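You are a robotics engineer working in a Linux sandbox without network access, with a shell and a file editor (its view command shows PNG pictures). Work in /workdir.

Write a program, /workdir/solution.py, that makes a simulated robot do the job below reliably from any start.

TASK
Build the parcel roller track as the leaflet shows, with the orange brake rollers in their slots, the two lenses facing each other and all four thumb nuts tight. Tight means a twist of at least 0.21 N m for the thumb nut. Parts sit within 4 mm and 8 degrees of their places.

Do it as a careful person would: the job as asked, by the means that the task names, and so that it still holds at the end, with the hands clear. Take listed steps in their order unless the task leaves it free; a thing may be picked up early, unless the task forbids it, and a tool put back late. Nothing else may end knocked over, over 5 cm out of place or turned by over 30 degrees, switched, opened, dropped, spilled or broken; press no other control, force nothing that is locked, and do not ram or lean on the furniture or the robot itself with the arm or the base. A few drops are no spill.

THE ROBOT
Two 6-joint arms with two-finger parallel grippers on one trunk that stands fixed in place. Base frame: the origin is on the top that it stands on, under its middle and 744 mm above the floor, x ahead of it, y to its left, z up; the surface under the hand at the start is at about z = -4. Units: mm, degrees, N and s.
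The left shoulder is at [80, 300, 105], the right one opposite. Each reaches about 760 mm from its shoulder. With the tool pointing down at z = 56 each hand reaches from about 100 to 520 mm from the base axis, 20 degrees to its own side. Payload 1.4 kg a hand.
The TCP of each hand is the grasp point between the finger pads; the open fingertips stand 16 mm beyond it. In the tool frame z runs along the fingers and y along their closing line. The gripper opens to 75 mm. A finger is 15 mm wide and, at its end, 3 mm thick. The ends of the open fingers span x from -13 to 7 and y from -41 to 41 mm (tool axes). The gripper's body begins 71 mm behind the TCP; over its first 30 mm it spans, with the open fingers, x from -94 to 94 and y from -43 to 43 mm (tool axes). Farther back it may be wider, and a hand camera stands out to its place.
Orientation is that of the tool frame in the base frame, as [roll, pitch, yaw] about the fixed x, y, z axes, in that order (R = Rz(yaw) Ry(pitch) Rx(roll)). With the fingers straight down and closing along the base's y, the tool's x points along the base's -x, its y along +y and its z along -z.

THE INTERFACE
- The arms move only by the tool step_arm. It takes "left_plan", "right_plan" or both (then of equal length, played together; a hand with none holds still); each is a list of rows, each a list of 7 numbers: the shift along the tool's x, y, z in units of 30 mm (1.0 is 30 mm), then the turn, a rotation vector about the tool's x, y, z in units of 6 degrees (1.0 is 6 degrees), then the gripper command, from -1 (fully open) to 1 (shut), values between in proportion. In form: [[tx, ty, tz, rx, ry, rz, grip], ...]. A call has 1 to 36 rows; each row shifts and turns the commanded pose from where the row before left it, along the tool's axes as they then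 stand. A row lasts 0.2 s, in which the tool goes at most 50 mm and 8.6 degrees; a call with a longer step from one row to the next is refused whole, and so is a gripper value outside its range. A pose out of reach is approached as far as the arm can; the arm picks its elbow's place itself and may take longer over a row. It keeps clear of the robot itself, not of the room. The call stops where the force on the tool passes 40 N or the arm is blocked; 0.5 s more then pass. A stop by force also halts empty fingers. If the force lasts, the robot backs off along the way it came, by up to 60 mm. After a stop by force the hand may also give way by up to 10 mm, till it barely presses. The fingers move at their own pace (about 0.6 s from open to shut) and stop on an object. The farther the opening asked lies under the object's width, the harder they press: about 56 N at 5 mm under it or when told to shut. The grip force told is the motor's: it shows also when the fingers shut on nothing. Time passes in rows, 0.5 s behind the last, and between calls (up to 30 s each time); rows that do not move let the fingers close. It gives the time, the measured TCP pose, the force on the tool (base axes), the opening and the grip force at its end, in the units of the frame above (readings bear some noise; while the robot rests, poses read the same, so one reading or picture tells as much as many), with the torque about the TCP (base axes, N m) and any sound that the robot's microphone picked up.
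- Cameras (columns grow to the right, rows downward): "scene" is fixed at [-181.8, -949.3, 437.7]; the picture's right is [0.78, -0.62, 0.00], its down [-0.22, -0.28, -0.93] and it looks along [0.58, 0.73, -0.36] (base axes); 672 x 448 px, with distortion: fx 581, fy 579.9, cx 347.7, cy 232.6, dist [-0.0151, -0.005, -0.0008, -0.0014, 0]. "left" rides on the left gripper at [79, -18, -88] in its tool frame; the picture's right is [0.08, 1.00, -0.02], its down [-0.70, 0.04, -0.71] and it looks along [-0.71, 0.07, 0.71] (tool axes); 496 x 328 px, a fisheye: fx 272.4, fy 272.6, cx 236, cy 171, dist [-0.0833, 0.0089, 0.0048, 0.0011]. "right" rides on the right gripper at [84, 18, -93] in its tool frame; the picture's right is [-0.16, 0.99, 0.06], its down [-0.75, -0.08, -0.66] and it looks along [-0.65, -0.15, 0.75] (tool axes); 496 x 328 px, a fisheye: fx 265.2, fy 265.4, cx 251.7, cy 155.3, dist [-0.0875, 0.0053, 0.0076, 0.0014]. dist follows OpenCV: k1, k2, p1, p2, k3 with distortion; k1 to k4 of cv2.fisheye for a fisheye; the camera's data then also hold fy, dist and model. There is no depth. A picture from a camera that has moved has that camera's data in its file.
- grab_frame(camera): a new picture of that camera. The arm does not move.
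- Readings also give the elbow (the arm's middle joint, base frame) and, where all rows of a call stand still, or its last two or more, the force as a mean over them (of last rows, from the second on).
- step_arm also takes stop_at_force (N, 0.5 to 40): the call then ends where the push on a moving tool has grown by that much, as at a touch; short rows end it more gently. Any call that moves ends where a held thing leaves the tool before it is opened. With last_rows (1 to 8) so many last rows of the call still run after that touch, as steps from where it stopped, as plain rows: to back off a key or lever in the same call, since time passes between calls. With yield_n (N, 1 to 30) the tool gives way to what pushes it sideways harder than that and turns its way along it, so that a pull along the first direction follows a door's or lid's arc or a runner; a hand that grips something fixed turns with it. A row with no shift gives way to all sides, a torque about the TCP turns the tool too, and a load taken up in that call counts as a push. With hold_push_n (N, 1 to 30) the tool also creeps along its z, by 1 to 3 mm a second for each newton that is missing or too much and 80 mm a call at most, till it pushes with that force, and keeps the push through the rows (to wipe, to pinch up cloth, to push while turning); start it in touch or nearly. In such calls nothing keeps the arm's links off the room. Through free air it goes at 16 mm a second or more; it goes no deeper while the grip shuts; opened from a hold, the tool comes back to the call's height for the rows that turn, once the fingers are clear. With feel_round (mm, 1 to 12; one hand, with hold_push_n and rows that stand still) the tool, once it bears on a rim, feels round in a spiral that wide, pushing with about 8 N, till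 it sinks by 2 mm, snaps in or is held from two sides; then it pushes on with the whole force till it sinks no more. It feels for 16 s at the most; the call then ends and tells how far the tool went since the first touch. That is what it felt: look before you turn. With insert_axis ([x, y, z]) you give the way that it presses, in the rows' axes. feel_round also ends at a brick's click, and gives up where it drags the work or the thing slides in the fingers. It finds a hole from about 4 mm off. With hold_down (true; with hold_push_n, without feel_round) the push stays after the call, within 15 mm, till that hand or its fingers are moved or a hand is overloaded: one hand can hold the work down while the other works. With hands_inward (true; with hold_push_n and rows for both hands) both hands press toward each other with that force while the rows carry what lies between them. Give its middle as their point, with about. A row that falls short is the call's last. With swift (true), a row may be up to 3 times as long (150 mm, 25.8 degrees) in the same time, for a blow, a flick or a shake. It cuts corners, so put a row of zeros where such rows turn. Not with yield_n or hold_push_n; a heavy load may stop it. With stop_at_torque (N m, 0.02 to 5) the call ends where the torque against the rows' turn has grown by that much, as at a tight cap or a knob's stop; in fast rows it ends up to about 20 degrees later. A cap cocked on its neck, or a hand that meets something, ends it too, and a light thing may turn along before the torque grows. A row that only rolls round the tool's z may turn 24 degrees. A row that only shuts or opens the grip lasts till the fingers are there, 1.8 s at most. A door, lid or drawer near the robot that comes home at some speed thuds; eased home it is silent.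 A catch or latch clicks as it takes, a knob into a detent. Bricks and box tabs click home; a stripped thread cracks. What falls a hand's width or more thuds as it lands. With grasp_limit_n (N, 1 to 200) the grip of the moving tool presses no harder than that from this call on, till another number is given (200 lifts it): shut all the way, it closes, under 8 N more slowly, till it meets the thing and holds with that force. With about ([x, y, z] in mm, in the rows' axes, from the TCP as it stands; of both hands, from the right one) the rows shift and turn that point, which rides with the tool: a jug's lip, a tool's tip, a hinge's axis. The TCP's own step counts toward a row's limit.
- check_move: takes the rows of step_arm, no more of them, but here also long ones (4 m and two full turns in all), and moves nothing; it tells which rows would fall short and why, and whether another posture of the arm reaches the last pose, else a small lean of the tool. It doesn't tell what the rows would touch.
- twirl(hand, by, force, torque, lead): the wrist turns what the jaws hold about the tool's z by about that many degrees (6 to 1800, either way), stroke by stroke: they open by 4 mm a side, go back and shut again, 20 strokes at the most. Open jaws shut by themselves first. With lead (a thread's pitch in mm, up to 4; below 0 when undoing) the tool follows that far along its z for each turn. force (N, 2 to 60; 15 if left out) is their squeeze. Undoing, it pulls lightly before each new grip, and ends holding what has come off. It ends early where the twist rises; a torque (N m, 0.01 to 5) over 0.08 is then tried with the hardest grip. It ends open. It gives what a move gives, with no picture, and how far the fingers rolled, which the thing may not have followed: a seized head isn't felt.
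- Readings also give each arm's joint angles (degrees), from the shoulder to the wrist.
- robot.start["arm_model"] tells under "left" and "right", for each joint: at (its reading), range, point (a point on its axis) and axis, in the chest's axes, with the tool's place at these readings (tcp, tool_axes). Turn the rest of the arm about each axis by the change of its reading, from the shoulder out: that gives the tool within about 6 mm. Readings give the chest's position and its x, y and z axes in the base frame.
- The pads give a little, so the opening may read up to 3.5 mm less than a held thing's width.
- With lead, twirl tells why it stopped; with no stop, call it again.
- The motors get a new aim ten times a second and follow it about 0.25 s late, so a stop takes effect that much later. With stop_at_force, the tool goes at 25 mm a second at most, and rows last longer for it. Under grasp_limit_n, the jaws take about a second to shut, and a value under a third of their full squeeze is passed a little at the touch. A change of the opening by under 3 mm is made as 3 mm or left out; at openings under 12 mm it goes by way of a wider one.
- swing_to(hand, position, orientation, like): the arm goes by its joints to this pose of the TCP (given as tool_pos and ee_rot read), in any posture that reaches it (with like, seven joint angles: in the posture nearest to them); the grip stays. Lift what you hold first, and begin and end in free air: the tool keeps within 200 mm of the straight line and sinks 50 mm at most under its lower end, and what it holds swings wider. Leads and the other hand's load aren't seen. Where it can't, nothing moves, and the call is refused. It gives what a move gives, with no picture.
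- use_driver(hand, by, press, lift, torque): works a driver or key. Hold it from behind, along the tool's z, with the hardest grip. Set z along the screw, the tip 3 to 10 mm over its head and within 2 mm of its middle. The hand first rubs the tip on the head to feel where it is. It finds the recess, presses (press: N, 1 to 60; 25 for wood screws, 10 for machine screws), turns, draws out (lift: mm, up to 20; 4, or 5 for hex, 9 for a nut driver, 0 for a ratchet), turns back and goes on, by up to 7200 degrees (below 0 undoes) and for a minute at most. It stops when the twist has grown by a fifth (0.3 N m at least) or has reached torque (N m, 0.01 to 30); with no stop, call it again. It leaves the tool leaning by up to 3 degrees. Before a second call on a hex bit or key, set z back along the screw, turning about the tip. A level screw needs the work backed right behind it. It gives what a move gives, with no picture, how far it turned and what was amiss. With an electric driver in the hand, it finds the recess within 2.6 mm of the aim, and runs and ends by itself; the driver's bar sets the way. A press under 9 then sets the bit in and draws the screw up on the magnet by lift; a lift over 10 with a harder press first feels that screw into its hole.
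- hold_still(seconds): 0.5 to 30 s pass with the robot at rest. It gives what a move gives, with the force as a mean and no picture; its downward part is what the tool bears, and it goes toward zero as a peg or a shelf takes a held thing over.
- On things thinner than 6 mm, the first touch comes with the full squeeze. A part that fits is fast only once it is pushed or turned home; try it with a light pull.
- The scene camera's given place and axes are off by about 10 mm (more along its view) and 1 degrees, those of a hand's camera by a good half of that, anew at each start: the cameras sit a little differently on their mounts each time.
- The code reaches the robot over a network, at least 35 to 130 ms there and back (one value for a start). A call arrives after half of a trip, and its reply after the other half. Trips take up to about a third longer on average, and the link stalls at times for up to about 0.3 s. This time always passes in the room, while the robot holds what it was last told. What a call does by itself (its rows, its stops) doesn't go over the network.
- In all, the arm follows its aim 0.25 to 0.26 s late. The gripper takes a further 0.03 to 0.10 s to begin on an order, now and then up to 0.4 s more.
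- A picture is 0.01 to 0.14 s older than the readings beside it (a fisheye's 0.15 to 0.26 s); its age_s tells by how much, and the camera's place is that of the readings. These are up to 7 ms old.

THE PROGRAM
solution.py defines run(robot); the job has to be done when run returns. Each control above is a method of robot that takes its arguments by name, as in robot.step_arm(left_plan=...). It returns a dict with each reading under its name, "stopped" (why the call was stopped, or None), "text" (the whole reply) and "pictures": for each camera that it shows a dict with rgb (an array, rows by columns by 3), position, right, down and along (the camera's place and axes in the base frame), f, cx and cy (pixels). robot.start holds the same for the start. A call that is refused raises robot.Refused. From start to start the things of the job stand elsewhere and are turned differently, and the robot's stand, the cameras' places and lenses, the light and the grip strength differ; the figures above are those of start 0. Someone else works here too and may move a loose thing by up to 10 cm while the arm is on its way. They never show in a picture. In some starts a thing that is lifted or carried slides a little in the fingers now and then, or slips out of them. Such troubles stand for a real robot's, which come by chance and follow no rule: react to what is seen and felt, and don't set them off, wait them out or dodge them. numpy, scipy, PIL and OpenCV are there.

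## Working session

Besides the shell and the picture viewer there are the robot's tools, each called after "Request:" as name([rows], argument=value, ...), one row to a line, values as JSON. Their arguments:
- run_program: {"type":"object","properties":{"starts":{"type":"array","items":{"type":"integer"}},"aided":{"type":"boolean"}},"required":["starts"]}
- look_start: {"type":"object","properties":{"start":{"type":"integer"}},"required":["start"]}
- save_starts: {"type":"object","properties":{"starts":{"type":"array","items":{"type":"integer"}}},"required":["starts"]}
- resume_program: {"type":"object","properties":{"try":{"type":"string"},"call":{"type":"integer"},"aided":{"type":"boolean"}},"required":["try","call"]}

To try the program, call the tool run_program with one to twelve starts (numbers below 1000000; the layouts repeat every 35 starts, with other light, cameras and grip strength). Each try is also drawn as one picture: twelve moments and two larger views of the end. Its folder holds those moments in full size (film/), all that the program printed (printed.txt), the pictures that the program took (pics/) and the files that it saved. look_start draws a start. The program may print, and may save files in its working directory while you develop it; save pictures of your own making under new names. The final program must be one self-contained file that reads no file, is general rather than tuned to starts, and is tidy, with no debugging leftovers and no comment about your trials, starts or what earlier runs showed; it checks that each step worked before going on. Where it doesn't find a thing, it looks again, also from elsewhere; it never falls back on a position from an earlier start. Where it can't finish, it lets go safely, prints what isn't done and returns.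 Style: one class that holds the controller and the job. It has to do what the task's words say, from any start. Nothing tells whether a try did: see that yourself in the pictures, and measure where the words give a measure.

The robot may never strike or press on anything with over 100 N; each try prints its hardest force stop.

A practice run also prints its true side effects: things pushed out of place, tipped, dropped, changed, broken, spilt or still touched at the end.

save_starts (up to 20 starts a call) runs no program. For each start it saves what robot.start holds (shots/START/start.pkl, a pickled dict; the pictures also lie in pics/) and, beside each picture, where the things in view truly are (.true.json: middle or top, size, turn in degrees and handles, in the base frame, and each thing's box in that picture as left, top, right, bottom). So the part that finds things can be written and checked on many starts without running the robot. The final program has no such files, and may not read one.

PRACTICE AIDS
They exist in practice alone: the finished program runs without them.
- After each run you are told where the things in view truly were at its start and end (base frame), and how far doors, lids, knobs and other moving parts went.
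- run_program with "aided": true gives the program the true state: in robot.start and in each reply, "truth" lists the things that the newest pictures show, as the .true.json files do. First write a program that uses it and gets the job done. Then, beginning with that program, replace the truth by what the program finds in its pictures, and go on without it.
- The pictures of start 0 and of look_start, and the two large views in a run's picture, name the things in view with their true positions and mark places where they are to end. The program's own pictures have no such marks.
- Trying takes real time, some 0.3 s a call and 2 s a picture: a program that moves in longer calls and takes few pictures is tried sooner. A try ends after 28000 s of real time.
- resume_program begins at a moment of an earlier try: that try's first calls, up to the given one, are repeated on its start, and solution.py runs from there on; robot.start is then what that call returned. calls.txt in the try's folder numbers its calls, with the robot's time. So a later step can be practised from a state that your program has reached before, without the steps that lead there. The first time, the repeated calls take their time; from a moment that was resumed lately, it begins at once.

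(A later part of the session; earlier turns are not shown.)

```bash
cd /workdir; cat src/05_init.py src/10_model.py src/20_vision.py
```

```text
class Trouble(Exception):
    """A step did not work."""


class Job:
    def __init__(self, robot):
        self.robot, self.random = robot, np.random.default_rng(0)
        self.meshes = {kind: mesh(solids) for kind, solids in kit_solids().items()}
        self.mean, self.cov = np.zeros(0), np.zeros((0, 0))
        self.unknowns([0.05, 5], [1, -5])
        self.parts, self.furniture, self.arm = [], [], {}
        for hand in HANDS:
            tool = self.tool_reading(robot.start, hand)
            arm = self.arm[hand] = Record(foot=np.array([60.0, 300 * SIDE[hand], 0]), aim=tool, grip=-1.0, held=None,
                                          width=FULL_OPENING, play=np.zeros(6), trim=np.zeros((2, 6)))
            arm.joints = self.joints_for(hand, tool)
            arm.offsets, arm.slack = self.unknowns([0.7, 0.7, 0.7, 2.5, 2, 2.5]), self.unknowns(SLACK)
            arm.stand = self.unknowns([7, 3.5, 3, 0.25, 0.3, 0], [0, 0, 0, 0, -1.1, 0])
            mount = inverse(tool) @ self.camera_pose(robot.start["pictures"][hand])
            arm.camera = self.new_thing("camera", hand, mount, [5, 4, 7, 0.5, 0.6, 0.4])
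            arm.fingers = Record(kind="arm", parent=hand)
            arm.hull = {link: Record(kind="arm", parent=hand, mesh=mesh([("arm", box(*span)) for span in spans]))
                        for link, spans in HULL.items()}
            self.read(hand, tool)

    # ---- Kinematics

    def links(self, hand, joints):
        """The frames of the six joints and of the tool, for one set of joint angles or many."""
        frames = [pose(self.arm[hand].foot)]
        for offset, axis, angle in zip(LINKS, AXES, np.radians(joints).T[..., None, None]):
            cross = np.zeros((4, 4))
            cross[:3, :3] = np.cross(np.eye(3), axis)
            frames.append(frames[-1] @ (pose(offset) + np.sin(angle) * cross + (1 - np.cos(angle)) * (cross @ cross)))
        return frames[1:] + [frames[-1] @ pose(TCP)]

    def joints_for(self, hand, tools):
        """Joint angles for one tool pose or many; NaN where it is out of reach."""
        turn = tools[..., :3, :3]
        wrist = tools[..., :3, 3] - turn @ TCP - self.arm[hand].foot
        swing = np.arctan2(wrist[..., 1], wrist[..., 0])
        cos, sin = np.cos(swing)[..., None], np.sin(swing)[..., None]
        outward, across = cos * turn[..., 0, :] + sin * turn[..., 1, :], cos * turn[..., 1, :] - sin * turn[..., 0, :]
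        pitch = np.arctan2(outward[..., 2], turn[..., 2, 2]) % (2 * np.pi)
        out = np.hypot(wrist[..., 0], wrist[..., 1]) - LINKS[1, 0] - LINKS[4, 2] * np.sin(pitch)
        up = wrist[..., 2] - LINKS[1, 2] - LINKS[4, 2] * np.cos(pitch)
        upper, fore = np.linalg.norm(LINKS[2:4], axis=1)
        cosine = (out ** 2 + up ** 2 - upper ** 2 - fore ** 2) / (2 * upper * fore)
        bend = np.arccos(np.where(np.abs(cosine) < 1, cosine, np.nan))
        shoulder = np.arctan2(out, up) - np.arctan2(fore * np.sin(bend), upper + fore * np.cos(bend))
        elbow = bend - np.arctan2(LINKS[3, 0], LINKS[3, 2])
        return np.degrees(np.stack([swing, shoulder, elbow, pitch - shoulder - elbow,
                                    -np.arcsin(np.clip(across[..., 2], -1, 1)),
                                    np.arctan2(across[..., 0], across[..., 1])], -1))

    def torques(self, hand, joints, weights):
        """What the joints bear in N m under weights, each given as (link, N, place on the link)."""
        frames = np.array(self.links(hand, joints))
        axes, torques = np.einsum("kij,kj->ki", frames[:6, :3, :3], AXES), np.zeros(6)
        for link, weight, place in weights:
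            levers = apply(frames[link], place) - frames[:6, :3, 3]
            torques += weight / 1000 * np.cross(levers, axes)[:, 2] * (np.arange(6) <= link)
        return torques

    def stand(self, hand):
        """Takes the arm from where it is read to stand to where it truly stands."""
        arm = self.arm[hand]
        return pose(arm.foot) @ nudge(self.mean[arm.stand]) @ pose(-arm.foot)

    def posture(self, hand):
        """The true joint angles."""
        arm = self.arm[hand]
        return arm.joints + arm.sag - PLAY * arm.play + self.mean[arm.offsets] + self.mean[arm.slack]

    def posture_for(self, hand, tools):
        """The true joint angles for true tool poses; NaN where the arm can't take them."""
        joints = self.joints_for(hand, inverse(self.stand(hand)) @ tools)
        return np.where(self.leeway(hand, joints)[..., None] >= 0, joints, np.nan)

    def leeway(self, hand, joints):
        """How far true joint angles stay from the nearest limit."""
        offsets = self.mean[self.arm[hand].offsets]
        return np.minimum(joints - np.maximum(offsets, 0) - LIMITS[0], LIMITS[1] - joints + np.minimum(offsets, 0)).min(-1)

    # ---- The estimate

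    def unknowns(self, spreads, values=0.0):
        """Adds unknowns to the filter and returns where they stand in it."""
        first, count = len(self.mean), len(spreads)
        self.mean = np.append(self.mean, np.zeros(count) + values)
        self.cov = np.pad(self.cov, (0, count))
        self.cov[first:, first:] = np.diag(np.square(spreads))
        return slice(first, first + count)

    def loosen(self, where, spreads, keep=1.0):
        """Keeps a share of what is known of some unknowns and adds doubt to them."""
        keep = np.zeros(len(spreads)) + keep
        self.mean[where] *= keep
        self.cov[where] *= keep[:, None]
        self.cov[:, where] *= keep
        self.cov[where, where] += np.diag(np.square(spreads))

    @property
    def size(self):
        return self.mean[0]

    @property
    def bench(self):
        return self.mean[1]

    def tool_frame(self, hand):
        """The tool's true pose and how it moves with each unknown."""
        arm, stand = self.arm[hand], self.stand(hand)
        frames = stand @ np.array(self.links(hand, self.posture(hand)))
        axes = np.einsum("kij,kj->ki", frames[:6, :3, :3], AXES)
        slopes = np.zeros((6, len(self.mean)))
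        slopes[:, arm.slack] = slopes[:, arm.offsets] = np.hstack([np.radians(np.cross(frames[:6, :3, 3], axes)), axes]).T
        slopes[:, arm.stand] = adjoint(stand @ pose(arm.foot))
        return frames[-1], slopes

    def frame(self, thing):
        """A thing's true pose and how it moves with each unknown. It rides on the bench, a hand or another part."""
        if thing.parent is None:
            below, slopes = pose((0, 0, self.bench)), np.zeros((6, len(self.mean)))
            slopes[2, 1] = 1
        elif thing.parent in HANDS:
            below, slopes = self.tool_frame(thing.parent)
        else:
            below, slopes = self.frame(thing.parent)
            slopes[:3, 0] += below[:3, :3] @ thing.local[:3, 3]
            below = below @ pose((self.size - 1) * thing.local[:3, 3])
        delta = self.mean[thing.delta]
        shifted = below @ thing.local @ pose(delta[:3])
        slopes[:, thing.delta] = adjoint(shifted)
        return shifted @ pose(turn=rot(delta[3:])), slopes

    def where(self, thing):
        return self.frame(thing)[0]

    def tool(self, hand):
        return self.tool_frame(hand)[0]

    def new_thing(self, kind, parent, local, spreads):
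        return Record(kind=kind, parent=parent, local=local, delta=self.unknowns(spreads), mesh=self.meshes.get(kind))

    def attach(self, thing, parent, local, spreads):
        thing.parent, thing.local = parent, local
        self.loosen(thing.delta, spreads, keep=0.0)

    def scale_of(self, thing):
        return self.size if thing.kind in self.meshes else 1.0

    # ---- Pictures

    @staticmethod
    def camera_pose(picture):
        axes = np.column_stack([picture["right"], picture["down"], picture["along"]])
        return pose(picture["position"], Rotation.from_matrix(axes).as_matrix())

    @staticmethod
    def lens_of(picture):
        angles = np.linspace(0, np.pi, 1000)
        powers = np.minimum(angles, 1.4)[:, None] ** np.array([2, 4, 6, 8])
        return Record(angles=angles, radii=angles * (1 + powers @ np.asarray(picture["dist"])[:4]),
                      focal=np.array([picture["f"], picture["fy"]]), centre=np.array([picture["cx"], picture["cy"]]))

    @staticmethod
    def project(lens, points):
        """Pixels of points given in the camera's frame."""
        off_axis = np.hypot(points[..., 0], points[..., 1]) + 1e-9
        radius = np.interp(np.arctan2(off_axis, points[..., 2]), lens.angles, lens.radii)
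        return lens.centre + lens.focal * points[..., :2] * (radius / off_axis)[..., None]

    @staticmethod
    def rays(lens, pixels):
        flat = (pixels - lens.centre) / lens.focal
        angle = np.interp(np.linalg.norm(flat, axis=-1), lens.radii, lens.angles)[..., None]
        return np.concatenate([unit(flat) * np.sin(angle), np.cos(angle)], -1)

    @staticmethod
    def sample(image, pixels):
        pixels = pixels.astype(np.float32)
        return cv2.remap(image, pixels, None, cv2.INTER_LINEAR)

    def develop(self, hand, picture):
        """Balances a picture's colours and maps how well each pixel fits each of the kit's colours."""
        raw = picture["rgb"].astype(np.float32)
        lens = self.lens_of(picture)
        rows, columns = np.indices(raw.shape[:2])
        radius = np.hypot(columns - lens.centre[0], rows - lens.centre[1]).astype(int)
        ring = np.bincount(radius.ravel(), raw.mean(2).ravel()) / np.maximum(np.bincount(radius.ravel()), 1)
        valid = radius < np.flatnonzero(ring > 14).max() - 3
        valid[[0, -1]] = valid[:, [0, -1]] = False
        some = cv2.blur(raw, (3, 3))[valid][::23] + 1
        cast = np.median(some / some.mean(1, keepdims=True), 0)
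        rgb = raw * (80 / cast / max(np.median(some.mean(1)), 25)).astype(np.float32)
        soft = cv2.GaussianBlur(rgb, (0, 0), 0.8)
        hue, saturation, value = cv2.split(cv2.cvtColor(soft, cv2.COLOR_RGB2HSV))
        vivid = np.clip((saturation * value / (value + 12) - 0.2) / 0.16, 0, 1)
        widths = {"red": 15, "orange": 17, "yellow": 20, "green": 45, "blue": 30}
        colours = [vivid * np.clip(2.5 - 2.5 * np.abs(wrap(hue - HUES[tone])) / widths[tone], 0, 1) for tone in HUES]
        return Record(hand=hand, lens=lens, rgb=rgb, valid=valid.astype(np.float32), colours=colours, vivid=vivid,
                      light=np.log(soft.mean(2) + 10))

    # ---- Fitting models to pictures

    def scenery(self):
        """Everything that is known, each with its pose."""
        things = [(thing, self.where(thing)) for thing in self.parts + self.furniture]
        for hand, arm in self.arm.items():
            frames = self.stand(hand) @ np.array(self.links(hand, self.posture(hand)) + [pose(arm.foot)])
            things += [(arm.fingers, frames[6])] + [(body, frames[link]) for link, body in arm.hull.items()]
        return things

    def stage(self, shot):
        """Everything that may show in a picture, each with its pose in the camera's frame."""
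        back = inverse(self.where(self.arm[shot.hand].camera))
        return [(thing, back @ frame) for thing, frame in self.scenery()]

    def cast(self, stage, rays):
        """What each ray from the camera meets first: its distance, the thing, the face and the face's tone and normal."""
        hits = Record(depth=np.full(len(rays), np.inf), thing=np.full(len(rays), -1), face=np.zeros(len(rays), int),
                      tone=np.full(len(rays), TONES.index("bench")), normal=np.zeros((len(rays), 3)))
        for number, (thing, frame) in enumerate(stage):
            shape, scale = thing.mesh, self.scale_of(thing)
            eye, local = -frame[:3, 3] @ frame[:3, :3] / scale, rays @ frame[:3, :3] + 1e-9
            low, high = (shape.low - eye) / local, (shape.high - eye) / local
            near = np.flatnonzero(np.maximum(np.minimum(low, high).max(1), 0) < np.maximum(low, high).min(1))
            if not len(near):
                continue
            rate = local[near] @ shape.planes[:, :3].T + 1e-12
            reach = -(shape.planes[:, :3] @ eye + shape.planes[:, 3]) / rate
            entries = np.where(rate < 0, reach, -np.inf)
            entry = np.maximum.reduceat(entries, shape.starts, axis=1)
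            leave = np.minimum.reduceat(np.where(rate > 0, reach, np.inf), shape.starts, axis=1)
            entry = np.where((entry < leave) & (entry > 0), entry, np.inf)
            depth, solid = entry.min(1), entry.argmin(1)
            first = depth * scale < hits.depth[near]
            face, near = np.where(shape.owners == solid[:, None], entries, -np.inf).argmax(1)[first], near[first]
            hits.depth[near], hits.thing[near], hits.face[near] = depth[first] * scale, number, face
            hits.tone[near], hits.normal[near] = shape.tones[face], shape.planes[face, :3] @ frame[:3, :3].T
        return hits

    def outline(self, shot, thing, stage):
        """Points on the edges of a thing that should show in a picture, with what should lie on either side."""
        number = [other is thing for other, _ in stage].index(True)
        frame, shape, scale, lens = stage[number][1], thing.mesh, self.scale_of(thing), shot.lens
        eye = -frame[:3, 3] @ frame[:3, :3] / scale
        facing = (shape.planes[:, :3] @ eye + shape.planes[:, 3] > 0)[shape.edges[:, 2:]]
        chosen = (facing[:, 0] != facing[:, 1]) | (facing.all(1) & shape.sharp)
        edges, crease = shape.edges[chosen], facing.all(1)[chosen]
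        start, end = (apply(frame, shape.corners[edges[:, k]] * scale) for k in (0, 1))
        lengths = np.linalg.norm(unit(start) - unit(end), axis=1) * lens.focal[0] + 1e-6
        total = np.cumsum(lengths)
        marks = np.arange(1, total[-1], np.clip(total[-1] / 350, 2.5, 6))
        which = np.searchsorted(total, marks)
        points = end[which] + (start - end)[which] * ((total[which] - marks) / lengths[which])[:, None]
        pixels = self.project(lens, points)
        shown = np.flatnonzero(self.sample(shot.valid, pixels[None])[0] > 0.99) if len(pixels) else []
        if len(shown) < 8:
            return None
        which, points, pixels = which[shown], points[shown], pixels[shown]
        along = unit(self.project(lens, points + 0.1 * unit(end - start)[which]) - pixels)
        normals = along[:, ::-1] * (1, -1)
        count, depth = len(points), np.linalg.norm(points, axis=1)
        hits = self.cast(stage, np.vstack([self.rays(lens, pixels - 1.8 * normals), self.rays(lens, pixels + 1.8 * normals),
                                           unit(points)]))
        depths, tones, faces = (array.reshape(3, count) for array in (hits.depth, hits.tone, hits.face))
        own = hits.thing.reshape(3, count) == number
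        own &= shape.owners[np.where(own, faces, 0)] == shape.owners[edges[which, 2]]
        up = self.where(self.arm[shot.hand].camera)[2, :3]
        surface = np.where((hits.thing < 0)[:, None], up, hits.normal).reshape(3, count, 3)
        folded = (tones[0] == tones[1]) & ((surface[0] * surface[1]).sum(1) < 0.3)
        keep = (depths[2] > depth - 0.8) & (depths[:2].min(0) > 0.95 * depth - 3) & own[:2].any(0)
        keep &= np.where(crease[which], folded & own[:2].all(0), (tones[0] != tones[1]) | folded)
        keep &= (tones[:2] != TONES.index("arm")).all(0)
        if keep.sum() < 8:
            return None
        shade = np.log(np.array([SHADES[tone] for tone in TONES])[tones] * (0.7 + 0.3 * surface @ up))
        flip = ~own[0]
        sign = np.where(flip, -1, 1)
        return Record(frame=frame, points=points[keep], pixels=pixels[keep], normals=(normals * sign[:, None])[keep],
                      inner=np.where(flip, tones[1], tones[0])[keep], outer=np.where(flip, tones[0], tones[1])[keep],
                      contrast=((shade[0] - shade[1]) * sign)[keep], edges=edges[which][keep])

    def edge_scores(self, shot, line, pixels, gap):
        """How much the picture looks like the expected edges (rows) at trial places (columns), from 0 to 1."""
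        inside, outside = pixels - gap * line.normals[:, None], pixels + gap * line.normals[:, None]
        step = self.sample(shot.light, inside) - self.sample(shot.light, outside)
        trust = np.clip(line.contrast / 0.6, -1, 1)[:, None]
        step = np.maximum(step * np.minimum(1, 1 + trust), -step * np.minimum(1, 1 - trust))
        scores = np.maximum(step ** 2 / (step ** 2 + 0.02), 0.7 * self.sample(shot.vivid, outside))
        scores *= 1 - self.sample(shot.vivid, inside)
        for tone, colour in enumerate(shot.colours):
            rows = np.flatnonzero(line.inner == tone)
            if len(rows):
                within, beyond = self.sample(colour, inside[rows]), self.sample(colour, outside[rows])
                fold = within * beyond * step[rows] ** 2 / (step[rows] ** 2 + 0.02)
                scores[rows] = np.where((line.outer[rows] == tone)[:, None], fold, within * (1 - beyond))
        return scores * (self.sample(shot.valid, outside) > 0.99)

    def pixel_slopes(self, shot, thing, line):
        """How each outline point moves in the picture with the thing's shift, turn (camera's axes) and size."""
        lever = line.points - line.frame[:3, 3]
        moves = np.concatenate([np.broadcast_to(np.eye(3), (len(lever), 3, 3)),
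                                np.radians(np.cross(np.eye(3), line.points[:, None])),
                                lever[:, None] / self.size], 1)
        return (self.project(shot.lens, line.points[:, None] + 1e-3 * moves) - line.pixels[:, None]) / 1e-3

    def seen_slopes(self, shot, thing):
        """How the thing's shift, turn and size as the camera sees them follow from the unknowns."""
        camera, camera_slopes = self.frame(self.arm[shot.hand].camera)
        return np.vstack([adjoint(inverse(camera)) @ (self.frame(thing)[1] - camera_slopes), np.eye(1, len(self.mean))])

    def search(self, shot, line, slopes, root):
        """The likeliest of many trial poses, in units of the present doubt."""
        rows = np.unique(np.linspace(0, len(slopes) - 1, 130).astype(int))
        few = Record(**{name: getattr(line, name)[rows] for name in ("pixels", "normals", "inner", "outer", "contrast")})
        moves = np.einsum("nkc,kj->njc", slopes[rows], root)
        across = np.einsum("njc,nc->nj", moves, few.normals)
        spreads, ways = np.linalg.eigh(across.T @ across / len(rows))
        spreads = np.sqrt(np.maximum(spreads, 1e-9))
        trials = self.random.normal(size=(int(np.clip(150 * spreads[-1], 200, 1500)), 7)) * np.minimum(spreads, 1.3) @ ways.T
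        trials[0] = 0
        for gap in np.clip(spreads[-1] * np.array([0.5, 0.3, 0.15, 0]), 2, 5):
            scores = self.edge_scores(shot, few, few.pixels[:, None] + trials @ moves, gap).mean(0)
            best = trials[np.argsort(0.004 * (trials ** 2).sum(1) - scores)[:15]]
            jitter = self.random.normal(size=(240, 7)) * np.minimum(0.4 * gap / spreads, 0.4) @ ways.T
            trials = np.vstack([best, np.repeat(best, 16, 0) + jitter])
        return best[0]

    def edges_near(self, shot, line):
        """The picture's edges across each outline point: their offsets in pixels and how well they fit."""
        offsets = np.arange(-6, 6.1, 0.5)
        places = line.pixels[:, None] + offsets[:, None] * line.normals[:, None]
        along = line.normals[:, None, ::-1] * (1, -1)
        profile = sum(self.sample(shot.rgb, places + shift * along) for shift in (-1, 0, 1)) / 3
        slope = np.linalg.norm(profile[:, 4:] + profile[:, 3:-1] - profile[:, 1:-3] - profile[:, :-4], axis=2)
        before, here, after = slope[:, :-2], slope[:, 1:-1], slope[:, 2:]
        peak = (here > before) & (here >= after)
        found = offsets[3:-3] + 0.25 * peak * (after - before) / np.maximum(2 * here - before - after, 1e-6)
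        strongest = cv2.dilate(here, np.ones((1, 11), np.uint8)) + 1e-6
        return found, self.edge_scores(shot, line, places[:, 3:-3], 2.0) * peak * (here / strongest) ** 2

    def match(self, shot, thing, need=0.3):
        """Fits one thing to a picture and updates the estimate. Returns the share of its outline that was found."""
        before = self.mean.copy()
        line = self.outline(shot, thing, self.stage(shot))
        if line is None:
            return None
        seen = self.seen_slopes(shot, thing)
        values, ways = np.linalg.eigh(seen @ self.cov @ seen.T)
        values = np.sqrt(np.maximum(values, 1e-12))
        root, gain = ways * values, self.cov @ seen.T @ (ways / values)
        slopes = self.pixel_slopes(shot, thing, line)
        guess, moved = np.zeros(10), 0.0
        if np.linalg.norm(np.einsum("nkc,nc->nk", slopes, line.normals) @ root, axis=1).mean() > 1.2:
            guess[:7], moved = self.search(shot, line, slopes, root), np.inf
        for _ in range(3):
            if moved:
                self.mean = before + gain @ guess[:7]
                line = self.outline(shot, thing, self.stage(shot))
                if line is None:
                    self.mean = before
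                    return None
                slopes = self.pixel_slopes(shot, thing, line)
            # The last three columns stand for blur that fattens or shifts the whole outline.
            rim = (line.inner != line.outer) * np.sign(line.contrast)
            design = np.column_stack([np.einsum("nkc,nc->nk", slopes, line.normals) @ root, 0.3 * rim, 0.15 * line.normals])
            found, fits = self.edges_near(shot, line)
            start = design[:, :7] @ guess[:7]
            found = found + start[:, None]
            noise = 0.6 ** 2 * max(1, len(found) / 70)
            for width in (2.5, 1.8, 1.3, 1.0, 0.8, 0.7, 0.7):
                votes = fits * np.exp(-0.5 * ((found - (design @ guess)[:, None]) / width) ** 2)
                support = votes.sum(1)
                weights = support ** 2 / (support ** 2 + 0.1) / noise
                information = design.T @ (design * weights[:, None]) + np.eye(10)
                guess = np.linalg.solve(information, design.T @ (weights * (votes * found).sum(1) / (support + 1e-9)))
            moved = np.abs(design[:, :7] @ guess[:7] - start).mean()
            if moved < 1.0:
                break
        share = float(np.minimum(support * 1.5, 1).mean())
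        self.report(shot, thing, line, share, guess, support)  # DEV
        if share < need or guess[:7] @ guess[:7] > 45:
            self.mean = before
            return 0.0
        self.mean = before + gain @ guess[:7]
        self.cov -= gain @ (np.eye(7) - np.linalg.inv(information)[:7, :7]) @ gain.T
        self.cov = (self.cov + self.cov.T) / 2
        return share

    def snap(self, hand):
        picture = self.robot.grab_frame(camera=hand)["pictures"][hand]
        self.read(hand, self.camera_pose(picture) @ inverse(self.arm[hand].camera.local))
        return self.develop(hand, picture)

    def look(self, hand, within=450):
        """Takes a picture and fits all that is near to it."""
        shot = self.snap(hand)
        eye = self.where(self.arm[hand].camera)[:3, 3]
        for thing in sorted(self.parts, key=lambda thing: CLEAREST_FIRST.index(thing.kind)):
            thing.share = self.match(shot, thing) if np.linalg.norm(self.where(thing)[:3, 3] - eye) < within else None
        return shot
```

```bash
cd /workdir; cat src/30_motion.py src/50_plan.py
```

```text
    # ---- Moving

    @staticmethod
    def tool_reading(reply, hand):
        return pose(reply[hand + "_tool_pos"], Rotation.from_euler("xyz", reply[hand + "_ee_rot"], degrees=True).as_matrix())

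    def read(self, hand, tool):
        arm, joints = self.arm[hand], self.joints_for(hand, tool)
        moved = joints - arm.joints
        moved *= np.abs(moved) > 0.06
        arm.joints, arm.sag = joints, SAG * self.torques(hand, joints, WEIGHTS)
        arm.play = np.clip(arm.play + moved / PLAY, -1, 1)
        keep = np.exp(-np.abs(moved).max() / 25 - np.minimum(np.abs(moved) / 2, 0.15))
        self.loosen(arm.slack, SLACK * np.sqrt(1 - keep ** 2), keep)
        arm.fingers.mesh = finger_mesh(round(arm.width))

    def order(self, control, **arguments):
        reply = getattr(self.robot, control)(**arguments)
        for hand, arm in self.arm.items():
            arm.width = reply[hand + "_width"]
            self.read(hand, self.tool_reading(reply, hand))
        return reply

    def send(self, hand, commands, **options):
        """Commands joint angles one after the other. Tells whether the robot went through them all."""
        arm, rows = self.arm[hand], []
        for goal in self.links(hand, commands)[-1]:
            step = inverse(arm.aim) @ goal
            for left in range(int(max(np.linalg.norm(step[:3, 3]) / 49, np.linalg.norm(rotvec(step[:3, :3])) / 8.4)) + 1, 0, -1):
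                step = inverse(arm.aim) @ goal
                step = np.append(step[:3, 3], rotvec(step[:3, :3])) / left
                arm.aim = arm.aim @ nudge(step)
                rows.append([*(step / np.repeat([30, 6], 3)).tolist(), arm.grip])
        for first in range(0, len(rows), 36):
            reply = self.order("step_arm", **{hand + "_plan": rows[first:first + 36]}, **options)
            if reply["stopped"] or "out of reach" in reply["text"]:
                return False
        return True

    def follow(self, hand, postures, rest=2, free=True, push=0.0):
        """Goes through true joint angles. While a joint moves, its command runs ahead by what its friction takes.

        In free air it learns that friction. With a push (N) it bears down so hard for a moment at the end.
        """
        arm, last, commands = self.arm[hand], self.posture(hand), []
        before, shift = arm.joints, arm.joints - PLAY * arm.play + arm.sag - last
        load = [(6, FITS[arm.held.kind].weight * self.size ** 3, arm.held.local[:3, 3])] if arm.held else []
        way, travel = np.zeros(6), np.zeros(6)
        for joints in postures:
            moving = np.abs(joints - last) > 0.03
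            way, travel = np.where(moving, np.sign(joints - last), way), travel + moving * np.abs(joints - last)
            last = np.where(moving, joints, last)
            own, borne = self.torques(hand, last, WEIGHTS), self.torques(hand, last, load)
            neutral = np.where(way, last + shift - SAG * own + PLAY * way, before) - GIVE * borne - 0.03 * own
            commands.append(neutral + way * (FRICTION + DRAG * np.abs(own + borne)) + (way < 0) * arm.trim[0] + (way > 0) * arm.trim[1])
        pressing = commands[-1] + GIVE * self.torques(hand, last, [(6, push, (0, 0, 10))])
        went = self.send(hand, np.array(commands + [pressing] * rest + [neutral]))
        arm.play = np.where(travel > 1.5, way, arm.play)
        if went and free:
            trust = np.where(np.abs(arm.joints - before) < 0.06, 0.8, 0.3) * [way < 0, way > 0]
            arm.trim = np.clip(arm.trim + trust * (last - self.posture(hand)), -0.9, 0.9)
        self.note("follow", hand=hand, way=way, travel=travel, lead=commands[-1] - arm.joints, q=arm.joints, err=postures[-1] - self.posture(hand), held=arm.held and arm.held.kind, free=free)  # DEV
        return went

    def miss(self, hand, goal, point):
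        """How far a point of the tool has to shift, and the tool to turn, to reach a pose."""
        tool = self.tool(hand)
        return np.append(apply(goal, point) - apply(tool, point), rotvec(goal[:3, :3] @ tool[:3, :3].T))

    def steer(self, hand, goal, point, weights, free=True):
        """A small step toward a pose by as few joints as pays, since each joint that moves adds its jerk."""
        tool, slopes = self.tool_frame(hand)
        slopes = weights[:, None] * (adjoint(pose(-apply(tool, point))) @ slopes[:, self.arm[hand].slack])
        miss, options = weights * self.miss(hand, goal, point), []
        for used in np.array(list(product((0, 1), repeat=6)))[1:]:
            step = np.linalg.lstsq(slopes * used, miss, rcond=1e-3)[0]
            options.append((np.square(miss - slopes @ step).sum() + np.square(slopes * used * JERK).sum(), step))
        step = min(options, key=lambda option: option[0])[1]
        return self.follow(hand, self.posture(hand) + np.outer([0.6, 1], step), free=free)

    def line(self, start, goal, step):
        shift, turn = goal[:3, 3] - start[:3, 3], rotvec(goal[:3, :3] @ start[:3, :3].T)
        count = int(max(np.linalg.norm(shift), 3 * np.linalg.norm(turn)) / step) + 2
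        return np.array([pose(start[:3, 3] + share * shift, rot(share * turn) @ start[:3, :3])
                         for share in np.linspace(0, 1, count + 1)[1:]])

    def glide(self, hand, goal, step=8.0, **manner):
        """Moves the tool along a straight line, as far as the arm reaches."""
        postures = self.posture_for(hand, self.line(self.tool(hand), goal, step))
        postures = postures[np.cumsum(np.isnan(postures[:, 0])) == 0]
        return len(postures) > 0 and self.follow(hand, postures, **manner)

    # ---- Keeping clear

    def hand_points(self, hand, opening=None):
        """Points all over the hand in the tool's frame: as it is, with what it holds, or empty and opened as given."""
        arm = self.arm[hand]
        sections = finger_sections(arm.width if opening is None else opening)
        points = [lattice(*zip(*spans), 45) for spans in HULL[6]]
        points.append(np.linspace(sections[:, :-1], sections[:, 1:], 2, endpoint=False).reshape(-1, 3))
        if arm.held is not None and opening is None:
            shape = arm.held.mesh
            points.append(apply(inverse(self.tool(hand)) @ self.where(arm.held), self.size * lattice(shape.low, shape.high, 36)))
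        return np.vstack(points)

    def clearance(self, hand, postures, points=None, skip=(), alone=False, floor=True, limit=40.0):
        """How far the arm and its load stay from everything, for many postures. Alone, it ignores the other arm."""
        arm, points = self.arm[hand], self.hand_points(hand) if points is None else points
        frames = self.stand(hand) @ np.array(self.links(hand, postures))
        own = distance_to(arm.hull[1].mesh, apply(np.linalg.inv(frames[1]) @ frames[6], points)).min(1)
        points = np.hstack([apply(frames[6], points)]
                           + [apply(frames[link], lattice(*zip(*HULL[link][0]), 75)) for link in (2, 3)])
        gaps = np.minimum(points[..., 2] - (self.bench if floor else -np.inf), limit)
        for thing, frame in self.scenery():
            if thing.parent == hand and thing is not arm.hull[-1] or thing in skip or alone and thing.parent == OTHER[hand]:
                continue
            shape, scale = thing.mesh, self.scale_of(thing)
            bounds = apply(frame, box(*zip(shape.low * scale, shape.high * scale)))
            near = ((points > bounds.min(0) - limit) & (points < bounds.max(0) + limit)).all(2)
            if near.any():
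                gaps[near] = np.minimum(gaps[near], scale * distance_to(shape, apply(inverse(frame), points[near]) / scale))
        return np.minimum(gaps.min(1), own)

    def route(self, hand, goal, alone=False):
        """A clear way to a posture: the direct one if it will do, else one that arches over or round."""
        start = self.posture(hand)
        share = np.linspace(0, 1, int(np.abs(goal - start).max() / 7) + 12)[:, None]
        ends = self.clearance(hand, np.array([start, goal]), alone=alone)
        limit = min(self.leeway(hand, start), self.leeway(hand, goal), 0) - 0.01
        for spread in (0, 0.25, 0.5, 0.8, 1.1, 1.5, 1.5, 2, 2, 2.5):
            detours = spread * self.random.normal([0, -12, -12, 0, 0, 0], [8, 10, 12, 12, 8, 10], (10 if spread else 1, 1, 6))
            paths = start + (goal - start) * share ** 2 * (3 - 2 * share) + detours * np.sin(np.pi * share)
            paths = paths[self.leeway(hand, paths).min(1) >= limit]
            if not len(paths):
                continue
            flat = paths.reshape(-1, 6)
            places = self.links(hand, flat)[-1][:, :3, 3].reshape(len(paths), -1, 3)
            needs = [end - 1 + 0.2 * np.linalg.norm(places - places[:, [k]], axis=2) for k, end in zip((0, -1), ends)]
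            clear = (self.clearance(hand, flat, alone=alone).reshape(len(paths), -1) >= np.minimum(np.minimum(*needs), 28)).all(1)
            if clear.any():
                return min(paths[clear], key=lambda path: np.abs(np.diff(path, axis=0)).sum())
        return None

    def travel(self, hand, goal):
        """Takes the arm to a posture through free air, gathering and losing speed gently."""
        path = self.route(hand, goal)
        if path is None:
            raise Trouble(f"no clear way for the {hand} arm")
        tools = self.links(hand, path)[-1]
        shifts = np.linalg.norm(np.diff(tools[:, :3, 3], axis=0), axis=1)
        turns = np.linalg.norm(rotvec(tools[1:, :3, :3] @ tools[:-1, :3, :3].transpose(0, 2, 1)), axis=1)
        rows = np.append(0, np.cumsum(np.maximum(shifts / 45, turns / 8) + 1e-6))
        marks = rows[-1] * (1 - np.cos(np.linspace(0, np.pi, int(1.6 * rows[-1]) + 4)[1:])) / 2
        return self.follow(hand, np.column_stack([np.interp(marks, rows, joint) for joint in path.T]), rest=1)

    def viewpoint(self, hand, target, distance, elevation=55, azimuth=None):
        """A clear posture from which the hand's camera sees a point, about as far off and as steeply as asked."""
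        count, mount = 4000, inverse(self.tool(hand)) @ self.where(self.arm[hand].camera)
        draws = self.random.normal(size=(count, 5)) * 1.3
        azimuths, rolls = self.random.uniform(-180, 180, (2, count))
        sights = Rotation.from_euler("zyz", np.column_stack([rolls, 90 + elevation + 14 * draws[:, 0], azimuths]), degrees=True)
        aside = Rotation.from_euler("xy", draws[:, 1:3] * (3, 8) - (15, 0), degrees=True)
        cameras = np.tile(np.eye(4), (count, 1, 1))
        cameras[:, :3, :3] = (sights * aside).as_matrix()
        cameras[:, :3, 3] = target - sights.apply((0, 0, 1)) * distance * np.exp(0.2 * draws[:, [3]])
        postures = self.posture_for(hand, cameras @ inverse(mount))
        costs = np.square(draws[:, :4]).sum(1) + np.abs(postures - self.posture(hand)).max(1) / 40
        if azimuth is not None:
            costs += (wrap(azimuths - azimuth) / 25) ** 2
        best = np.argsort(costs)[:min(80, np.isfinite(costs).sum())]
        others = [(thing, frame) for thing, frame in self.scenery() if thing.parent != hand]
        for number in best[self.clearance(hand, postures[best]) >= 35] if len(best) else []:
            back = inverse(cameras[number])
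            sight = apply(back, target)
            if self.cast([(thing, back @ frame) for thing, frame in others], unit(sight)[None]).depth[0] > np.linalg.norm(sight) - 45:
                return postures[number]
        return None

    # ---- Choosing grips

    def grips(self, thing):
        """Ways to hold a part, as tool poses in its frame, and how awkward each is."""
        fit, grips, costs = FITS[thing.kind], [], []
        spins = (0, -12, 12, -24, 24) if thing.kind in ("roller", "brake") else (0,)
        for yaw, shift, spin, tilt in product(fit.yaws, fit.shifts, spins, range(-60, 61, 6)):
            turn = rot([spin, 0, 0]) @ rot([0, 0, yaw]) @ rot([0, 180 + tilt, 0])
            grips.append(pose(self.size * np.array([shift, 0, fit.height]), turn) @ pose([0, 0, fit.depth - FINGER[0][0]]))
            costs.append((tilt / 25) ** 2 + (spin / 14) ** 2 + (shift / 18) ** 2)
        return np.array(grips), np.array(costs)

    def variants(self, thing, frame):
        """The poses that put a part in the same place."""
        if thing.kind in ("roller", "brake"):
            return [frame @ pose(turn=rot([0, 0, yaw]) @ rot([spin, 0, 0])) for yaw in (0, 180) for spin in range(-48, 49, 12)]
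        yaws = {"nut": range(0, 360, 15), "sensor": [0], "reflector": [0]}.get(thing.kind, (0, 180))
        return [frame @ pose(turn=rot([0, 0, yaw])) for yaw in yaws]

    def strain(self, hand, tools, rise):
        """How near to its limits the arm comes at tool poses and above them; infinite where it can't get there."""
        leeway = np.minimum(*(self.leeway(hand, self.posture_for(hand, pose([0, 0, lift]) @ tools)) for lift in (0, rise)))
        return np.nan_to_num(5 * np.exp(-leeway / 4), nan=np.inf)

    def room(self, hand, thing, tools, opening):
        """The gap that an open hand has at tool poses and on the way up from them."""
        points, lifts = self.hand_points(hand, opening), np.array([pose([0, 0, lift]) for lift in (0, 12, 25)])
        postures = self.posture_for(hand, lifts[:, None] @ tools).reshape(-1, 6)
        gaps = self.clearance(hand, postures, points, skip=[thing], alone=True, floor=False, limit=12).reshape(3, -1).min(0)
        return np.where(apply(tools, points)[..., 2].min(1) > self.bench + 1, gaps, -1)

    def choose_grip(self, thing, goal, rise):
        """The best hand and grip that both take a part from where it is and set it down at a pose, or None."""
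        (grips, awkward), here = self.grips(thing), self.where(thing)
        goals, width, best = np.array(self.variants(thing, goal)), FITS[thing.kind].width * self.size, None
        for hand in HANDS:
            ends = goals[:, None] @ grips
            lean = np.degrees(np.arccos(np.clip(-ends[..., 2, 2], -1, 1)))
            across = np.degrees(np.arcsin(np.clip(ends[..., 2, 1], -1, 1)))
            costs = self.strain(hand, ends, rise) + (across / 10) ** 2 + (lean / 50) ** 2
            which = costs.argmin(0)
            costs = costs.min(0) + awkward + self.strain(hand, here @ grips, 30)
            few = np.argsort(costs)[:min(60, np.isfinite(costs).sum())]
            if not len(few):
                continue
            gaps = np.array([self.room(hand, thing, here @ grips[few], width + 8),
                             self.room(hand, thing, ends[which[few], few], width + 3)])
            costs = costs[few] + np.where(gaps > 0, 6 * np.exp(-gaps / 4), np.inf).sum(0)
            number = few[costs.argmin()]
            if costs.min() < (best.cost if best else np.inf):
                best = Record(cost=costs.min(), hand=hand, grip=grips[number], variant=inverse(goal) @ goals[which[number]])
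                best.gaps = gaps[:, costs.argmin()]  # DEV
        return best

    def seats(self, brake_slots):
        """Where the parts go, in the base plate's frame at size 1 and in the leaflet's order."""
        k = KIT
        rollers = [("brake" if slot in brake_slots else "roller",
                    pose([(slot - 3.5) * k.pitch, 0, k.axis], rot([0, 0, 90]))) for slot in range(8)]
        steps = [[("rail", pose([0, y, k.plate])) for y in (k.stud_y, -k.stud_y)],
                 [seat for seat in rollers if seat[0] == "roller"], [seat for seat in rollers if seat[0] == "brake"],
                 [("bar", pose([0, y, k.plate + 34])) for y in (k.stud_y, -k.stud_y)],
                 [("nut", pose([x, y, k.thread])) for x in (-k.stud_x, k.stud_x) for y in (k.stud_y, -k.stud_y)],
                 [("reflector", pose([k.post_x, k.post_y, k.post_top - FITS["reflector"].entry], rot([0, 0, -90]))),
                  ("sensor", pose([k.post_x, -k.post_y, k.post_top - FITS["sensor"].entry], rot([0, 0, 90]))),
                  ("stop", pose([k.pocket_x, 0, k.plate], rot([0, 0, 90])))]]
        return [[Record(kind=kind, local=local, part=None) for kind, local in step] for step in steps]

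    def on_base(self, local):
        return self.where(self.base) @ pose(self.size * local[:3, 3], local[:3, :3])
```

```bash
cd /workdir; cat src/60_handle.py dev/common.py dev/aid.py dev/e3.py exp/off.py
```

```text
    # ---- Handling

    def set_grip(self, hand, width, wait=True):
        arm = self.arm[hand]
        arm.grip = float(np.clip(1 - 2 * width / FULL_OPENING, -1, 1))
        if wait:
            self.order("step_arm", **{hand + "_plan": [[0] * 6 + [arm.grip]] * 3})

    def go(self, hand, posture):
        """Travels to a posture, sending the other arm to rest if it is in the way."""
        other = OTHER[hand]
        crowded = self.clearance(hand, posture[None], limit=70) < self.clearance(hand, posture[None], limit=70, alone=True)
        apart = np.linalg.norm(self.links(hand, posture)[-1][:3, 3] - self.tool(other)[:3, 3]) > 300
        if crowded or not apart or self.route(hand, posture) is None:
            self.rest(other)
        self.travel(hand, posture)

    def rest(self, hand):
        if np.abs(self.posture(hand) - REST[hand]).max() > 5:
            self.travel(hand, REST[hand])

    def above(self, hand, tool, most):
        """The posture as high over a tool pose as the arm reaches, up to a given height."""
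        postures = self.posture_for(hand, np.array([pose([0, 0, lift]) @ tool for lift in np.arange(most, -1, -3)]))
        postures = postures[np.isfinite(postures[:, 0])]
        if not len(postures):
            raise Trouble(f"out of the {hand} arm's reach")
        return postures[0]

    def settle(self, hand, goal, point, weights, tolerance, tries=6):
        for _ in range(tries):
            if np.linalg.norm(weights * self.miss(hand, goal, point)) < tolerance:
                break
            self.steer(hand, goal, point, weights)

    def pick(self, hand, thing, grip):
        arm, width = self.arm[hand], FITS[thing.kind].width * self.size

        def aim(lift=0.0):
            return pose([0, 0, lift]) @ self.where(thing) @ grip

        gap = self.room(hand, thing, aim()[None], width + 8)[0]
        self.set_grip(hand, width + np.clip(4 + gap, 7, 16), wait=False)
        self.go(hand, self.above(hand, aim(), 60))
        self.look(hand)
        self.glide(hand, aim(thing.mesh.high[2] * self.size - grip[2, 3] + 20))
        self.look(hand)
        self.glide(hand, aim(), step=6)
        self.settle(hand, aim(), [0, 0, 10], np.array([1, 1, 0.8, 0.3, 0.3, 0.6]), 1.2, tries=3)
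        self.say("at grip", self.miss(hand, aim(), [0, 0, 10]))  # DEV
        self.set_grip(hand, 0)
        self.say("width", arm.width, width)  # DEV
        local = inverse(self.tool(hand)) @ self.where(thing)
        nominal = inverse(grip)
        centre = self.size * np.array([0, 0, FITS[thing.kind].height])
        turn = rot([0, rotvec(local[:3, :3] @ nominal[:3, :3].T)[1], 0]) @ nominal[:3, :3]
        self.attach(thing, hand, pose(apply(local, centre) * (1, 0, 1) - turn @ centre, turn), [1, 0.6, 1, 0.7, 1.5, 0.5])
        arm.held = thing
        self.glide(hand, pose([0, 0, 60]) @ self.tool(hand))
        self.look(hand)
        self.say("held", thing.share, self.mean[thing.delta])  # DEV

    def doubt(self, thing, points):
        """How well points of a part are known against the base plate, across the vertical."""
        (frame, slopes), base_slopes = self.frame(thing), self.frame(self.base)[1]
        moves = np.array([adjoint(pose(-point))[:2] @ (slopes - base_slopes) for point in apply(frame, points)])
        return np.sqrt(np.einsum("pij,jk,pik->p", moves, self.cov, moves))

    def place(self, hand, thing, seat, variant):
        arm, fit = self.arm[hand], FITS[thing.kind]
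        entry, reach = fit.entry * self.size, thing.mesh.high[0] * self.size
        weights = np.array([1, 1, 0.25, 0.6, 0.6, max(np.radians(reach), 0.3)])
        ends = np.outer([-0.92, 0.92], [reach, 0, 0])

        def held():
            return inverse(self.tool(hand)) @ self.where(thing)

        def aim(lift):
            return pose([0, 0, lift]) @ self.on_base(seat.local) @ variant @ inverse(held())

        def show(what):  # DEV
            e = apply(inverse(self.on_base(seat.local) @ variant) @ self.where(thing), ends) - ends  # DEV
            self.say(what, e.ravel(), "sd", self.doubt(thing, ends), "sh", np.array([thing.share or 0, self.base.share or 0]), self.mean[thing.delta], self.robot.last.get(hand + "_ft_force", ""))  # DEV

        self.go(hand, self.above(hand, aim(entry), 30))
        self.look(hand)
        show("hover")  # DEV
        self.glide(hand, aim(entry + 10), step=5)
        self.look(hand)
        show("near")  # DEV
        if thing.kind in ("rail", "bar"):
            for end in apply(self.where(thing), ends):
                view = self.viewpoint(OTHER[hand], end, 190, 40)
                if view is not None:
                    self.travel(OTHER[hand], view)
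                    self.look(OTHER[hand])
                    show("other")  # DEV
        self.settle(hand, aim(entry + 3), held()[:3, 3], weights, 0.8)
        self.look(hand)
        show("set")  # DEV
        self.settle(hand, aim(entry + 3), held()[:3, 3], weights, 0.8)
        self.steer(hand, aim(entry - 3), held()[:3, 3], weights, free=False)
        show("in")  # DEV
        if thing.kind == "nut": return aim, show  # DEV
        self.glide(hand, aim(entry - 12), step=3, free=False)
        show("in2")  # DEV
        self.glide(hand, aim(-3), step=5, free=False)
        show("down")  # DEV
        for push in (6, 12, 20):
            self.follow(hand, [self.posture(hand)], rest=4, free=False, push=push)
            show("push")  # DEV
        self.look(hand)
        show("down")  # DEV
        self.set_grip(hand, fit.width * self.size + 5)
        arm.held, seat.part = None, thing
        self.attach(thing, self.base, seat.local @ variant, [1, 1, 2, 1, 1, 0.5])
        self.glide(hand, pose([0, 0, 70]) @ self.tool(hand), step=6)
        self.look(hand)
        self.say("after", thing.share, self.mean[thing.delta], "base", self.mean[self.base.delta])  # DEV


import pickle, time, traceback, sys, os
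np.set_printoptions(precision=2, suppress=True, linewidth=200)
KN = {'track base': 'base', 'slotted rail': 'rail', 'guide bar': 'bar', 'roller': 'roller', 'brake roller': 'brake', 'end stop': 'stop', 'light sensor': 'sensor', 'reflector': 'reflector', 'thumb nut': 'nut'}


class Spy:
    def __init__(s, robot):
        s.r, s.start, s.Refused, s.log, s.truth = robot, robot.start, robot.Refused, [], robot.start.get('truth')

    def __getattr__(s, name):
        def f(**k):
            try: r = getattr(s.r, name)(**k)
            except s.Refused as e:
                s.log.append((name, k, str(e))); print(len(s.log), 'REFUSED', name, str(e)[:200]); raise
            s.log.append((name, k, {a: b for a, b in r.items() if a != 'pictures'})); s.truth = r.get('truth', s.truth); s.last = r
            extra = {a: b for a, b in r.items() if b is not None and not a.startswith(('left_', 'right_', 'chest')) and a not in ('t', 'text', 'pictures', 'truth') and 'allow a turn' not in a}
            if extra and name != 'grab_frame': print(len(s.log), name, str(extra)[:400])
            return r
        return f


class Dev(Job):
    def __init__(self, robot):
        self.notes = []; self.out = open('say.txt', 'w') if hasattr(robot, 'step_arm') else sys.stdout
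        super().__init__(Spy(robot))

    def note(self, what, **k): self.notes.append(dict(what=what, call=len(self.robot.log), tag=getattr(self, 'tag', ''), **k))
    def say(self, *a): print(len(self.robot.log), *[round(x, 2) if isinstance(x, float) else x for x in a], file=self.out, flush=True)
    def checkpoint(self, name, **more):
        import types
        class P(pickle.Pickler):
            def reducer_override(s, o): return (types.SimpleNamespace, (), vars(o)) if isinstance(o, Record) else NotImplemented
        n = len(self.robot.log) + getattr(self, 'n0', 0)
        with open(f'cp_{n:04d}_{name}.pkl', 'wb') as f: P(f).dump(({k: v for k, v in vars(self).items() if k not in ('robot', 'out', 'notes', 'album')} | dict(n0=n), more))
    def restore(self, path):
        class U(pickle.Unpickler):
            def find_class(s, m, n): return Record if n == 'SimpleNamespace' else super().find_class(m, n)
        st, more = U(open(path, 'rb') if isinstance(path, str) else path).load(); vars(self).update(st); return Record(**more)
    def report(self, *a): pass
    def save(self): pickle.dump(dict(log=self.robot.log, notes=self.notes, start={a: b for a, b in self.robot.start.items() if a != 'pictures'}), open('rec.pkl', 'wb'))


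def run(robot):
    j = Dev(robot)
    try: main(j)
    except Exception: traceback.print_exc(file=sys.stdout)
    j.save()


def from_truth(j, tr, sd=1.0):
    b = [t for t in tr if t['name'] == 'track base'][0]
    j.mean[:2] = b['size'][0] / 400, b['foot_top_z'][0]; j.cov[:2, :2] = np.diag([.001, .3]) ** 2
    for t in tr:
        k = KN[t['name']]; z = t['centre'][2] - j.bench if k in ('roller', 'brake') else t['foot_top_z'][0] - j.bench if k == 'stop' else 0
        yaw = t['yaw'] + (90 if k in ('roller', 'brake', 'stop', 'sensor') else -90 if k == 'reflector' else 0)
        j.parts.append(j.new_thing(k, None, pose([*t['centre'][:2], z], rot([0, 0, yaw])), np.array([.3, .3, .4 if z else 0, 0, 0, .3]) * sd))


def draw(j, shot, z=2):
    im = (np.clip(shot.rgb / np.percentile(shot.rgb, 98), 0, 1) ** 0.8 * 255).astype(np.uint8)[..., ::-1]; im = cv2.resize(im, None, fx=z, fy=z, interpolation=cv2.INTER_CUBIC)
    st = j.stage(shot)
    for t, _ in st:
        l = j.outline(shot, t, st) if t.kind != 'arm' else None
        if l is None: continue
        for p in l.pixels: cv2.circle(im, tuple(np.round(((p + .5) * z - .5) * 4).astype(int)), 3, (255, 0, 255), -1, cv2.LINE_AA, 2)
    return im


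def aided_start(j):
    from_truth(j,j.robot.start['truth']);j.base=j.parts[0];B=j.where(j.base)
    x=max(j.where(p)[0,3] for p in j.parts if p.kind=='bar')
    j.furniture.append(j.new_thing('arm',None,pose([x+70,B[1,3],0],B[:3,:3]@rot([0,0,90])),[0]*6));j.furniture[0].mesh=mesh([('arm',np.vstack([box((0,150),(-230,230),[0]),box((110,150),(-230,230),[300])]))])
    j.furniture.append(j.new_thing('arm',None,np.eye(4),[0]*6));j.furniture[1].mesh=mesh([('arm',box((-150,90),(-60,60),(0,500)))])
    for h in HANDS:j.rest(h)
    for h in HANDS:
        for x,d,el,az in((0,330,55,None),(-150,200,60,-60),(-260,200,80,30),(-300,170,50,-50),(-100,200,85,None)):
            q=j.viewpoint(h,apply(B,[x*SIDE[h],0,20]),d,el,None if az is None else az*SIDE[h])
            if q is not None: j.travel(h,q);j.look(h)
        j.rest(h)
def main(j):
    aided_start(j);S=j.seats((4,6));P=lambda k:sorted([p for p in j.parts if p.kind==k],key=lambda p:j.where(p)[1,3])[0]
    j.parts.append(j.new_thing('nut',None,pose([170,272,0]),[1,1,0,0,0,0]))
    for s in (S[0][1],S[3][1],S[5][2],S[5][0],S[4][1]):
        p=P(s.kind);b=j.choose_grip(p,j.on_base(s.local),FITS[s.kind].entry*j.size+15);j.say('==',s.kind,b.hand,b.cost,b.grip[:3,2],b.grip[:3,3])
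        j.pick(b.hand,p,b.grip);j.checkpoint(s.kind,b=b,p=p,s=s);r=j.place(b.hand,p,s,b.variant)
    aim,show=r;h=b.hand
    j.glide(h,aim(7),step=3,free=False);show('in2');j.look(h);show('in2');j.checkpoint('tw',b=b,p=p,s=s)
    for k in range(3):
        r=j.order('twirl',hand=h,by=1800,force=20,torque=0.3,lead=1.5);show('twirl');j.say(r['text'][-500:])
import glob,pickle,sys
_s=''.join(open(f).read() for f in sorted(glob.glob('src/*.py')))+open('dev/common.py').read()+open('dev/aid.py').read()
open('tmp/eng.py','w').write(_s);exec(compile(_s,'tmp/eng.py','exec'))
def job(st): return Dev(Record(start=pickle.load(open(f'shots/{st}/start.pkl','rb')),Refused=KeyError))
def things(s):
    import json;best=[]
    for c in ('scene','left','right'):
        for t in json.load(open(f'shots/{s}/pics/000_{c}.true.json'))['things']:
            if not any(b['name']==t['name'] and b['centre']==t['centre'] for b in best): best.append(t)
    return best
```

```bash
cd /workdir; ls runs/012_start28 runs/012_start28/pics runs/012_start28/film; tail -30 runs/012_start28/say.txt; tail -30 runs/012_start28/calls.txt | cut -c1-200
```

```text
runs/012_start28:
calls.txt
cp_0033_rail.pkl
cp_0070_bar.pkl
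cp_0098_stop.pkl
cp_0126_reflector.pkl
cp_0163_nut.pkl
cp_0184_tw.pkl
film
film.png
pics
printed.txt
rec.pkl
say.txt
solution.py

runs/012_start28/film:
00_0s.png
01_20s.png
02_52s.png
03_70s.png
04_92s.png
05_119s.png
06_143s.png
07_181s.png
08_215s.png
09_256s.png
10_318s.png
11_375s.png

runs/012_start28/pics:
000_left.json
000_left.png
000_right.json
000_right.png
000_scene.json
000_scene.png
006_left.json
006_left.png
008_left.json
008_left.png
011_left.json
011_left.png
013_left.json
013_left.png
016_left.json
016_left.png
022_right.json
022_right.png
024_right.json
024_right.png
027_right.json
027_right.png
029_right.json
029_right.png
032_right.json
032_right.png
037_right.json
037_right.png
039_right.json
039_right.png
044_right.json
044_right.png
047_right.json
047_right.png
049_right.json
049_right.png
052_left.json
052_left.png
060_right.json
060_right.png
076_right.json
076_right.png
080_right.json
080_right.png
083_right.json
083_right.png
085_right.json
085_right.png
090_right.json
090_right.png
094_right.json
094_right.png
096_right.json
096_right.png
099_left.json
099_left.png
101_right.json
101_right.png
110_right.json
110_right.png
114_right.json
114_right.png
116_right.json
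116_right.png
118_right.json
118_right.png
123_right.json
123_right.png
125_right.json
125_right.png
128_right.json
128_right.png
133_right.json
133_right.png
142_right.json
142_right.png
146_right.json
146_right.png
148_left.json
148_left.png
150_left.json
150_left.png
155_left.json
155_left.png
158_left.json
158_left.png
160_left.json
160_left.png
168_left.json
168_left.png
183_left.json
183_left.png
186_left.json
186_left.png
190_left.json
190_left.png
192_left.json
192_left.png
196_left.json
196_left.png
200_left.json
200_left.png
202_left.json
202_left.png
209_left.json
209_left.png
219_left.json
219_left.png
right_tool_pos: [291.3, -194.1, 147.7]
right_ee_rot: [-179.6, 4.2, 166.8]
right_ft_force: [0.0, 0.7, -1.2]
right_mean force: [0.34, 0.09, -0.18]
right_torque: [-0.01, 0.01, -0.01]
right_width: 13.3
right_grasp_force: 0.0
right_joint angles: [20.8, 1.2, 0.0, 97.6, 78.0, 92.6, 33.9]
right_elbow: [84.0, -290.9, 368.9]
chest position: [-0.1, -0.2, 105.1]
chest axes: [[1.0, 0.0, 0.0], [0.0, 1.0, 0.0], [0.0, 0.0, 1.0]]
fingers rolled: 0.0
strokes: 0
stopped: the jaws are shut, and hold nothing
187 twirl [ 0.65  2.59  9.95 -2.27 -9.25  8.62] sd [1.07 1.05] sh [0.65 0.52] [ 1.95 -3.07 -3.68 -2.26 -1.39  0.02] [-0.3, 0.2, 0.9]
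187 .8, 369.0]
right_tool_pos: [291.3, -194.1, 147.7]
right_ee_rot: [-179.6, 4.2, 166.8]
right_ft_force: [-0.9, 1.2, 0.3]
right_mean force: [0.45, 0.25, -0.1]
right_torque: [0.02, 0.0, -0.02]
right_width: 13.3
right_grasp_force: 0.0
right_joint angles: [20.8, 1.2, 0.0, 97.6, 78.0, 92.6, 33.9]
right_elbow: [84.0, -290.9, 368.9]
chest position: [-0.1, -0.2, 105.1]
chest axes: [[1.0, 0.0, 0.0], [0.0, 1.0, 0.0], [0.0, 0.0, 1.0]]
fingers rolled: 0.0
strokes: 0
stopped: the jaws are shut, and hold nothing
158 303.3 s step_arm
159 303.4 s grab_frame
160 305.4 s step_arm
161 306.8 s step_arm
162 309.8 s step_arm
163 309.9 s grab_frame
164 318.3 s step_arm
165 321.3 s step_arm
166 321.4 s grab_frame
167 323.7 s step_arm
168 323.8 s grab_frame
169 325.5 s step_arm
170 327.1 s step_arm
171 328.7 s step_arm
172 330.3 s step_arm
173 331.9 s step_arm
174 333.4 s step_arm
175 333.5 s grab_frame
176 335.2 s step_arm
177 336.8 s step_arm
178 338.4 s step_arm
179 340.0 s step_arm
180 341.6 s step_arm
181 343.2 s step_arm
182 344.8 s step_arm
183 346.6 s step_arm
184 346.6 s grab_frame
185 370.6 s twirl
186 372.7 s twirl
187 374.8 s twirl
```

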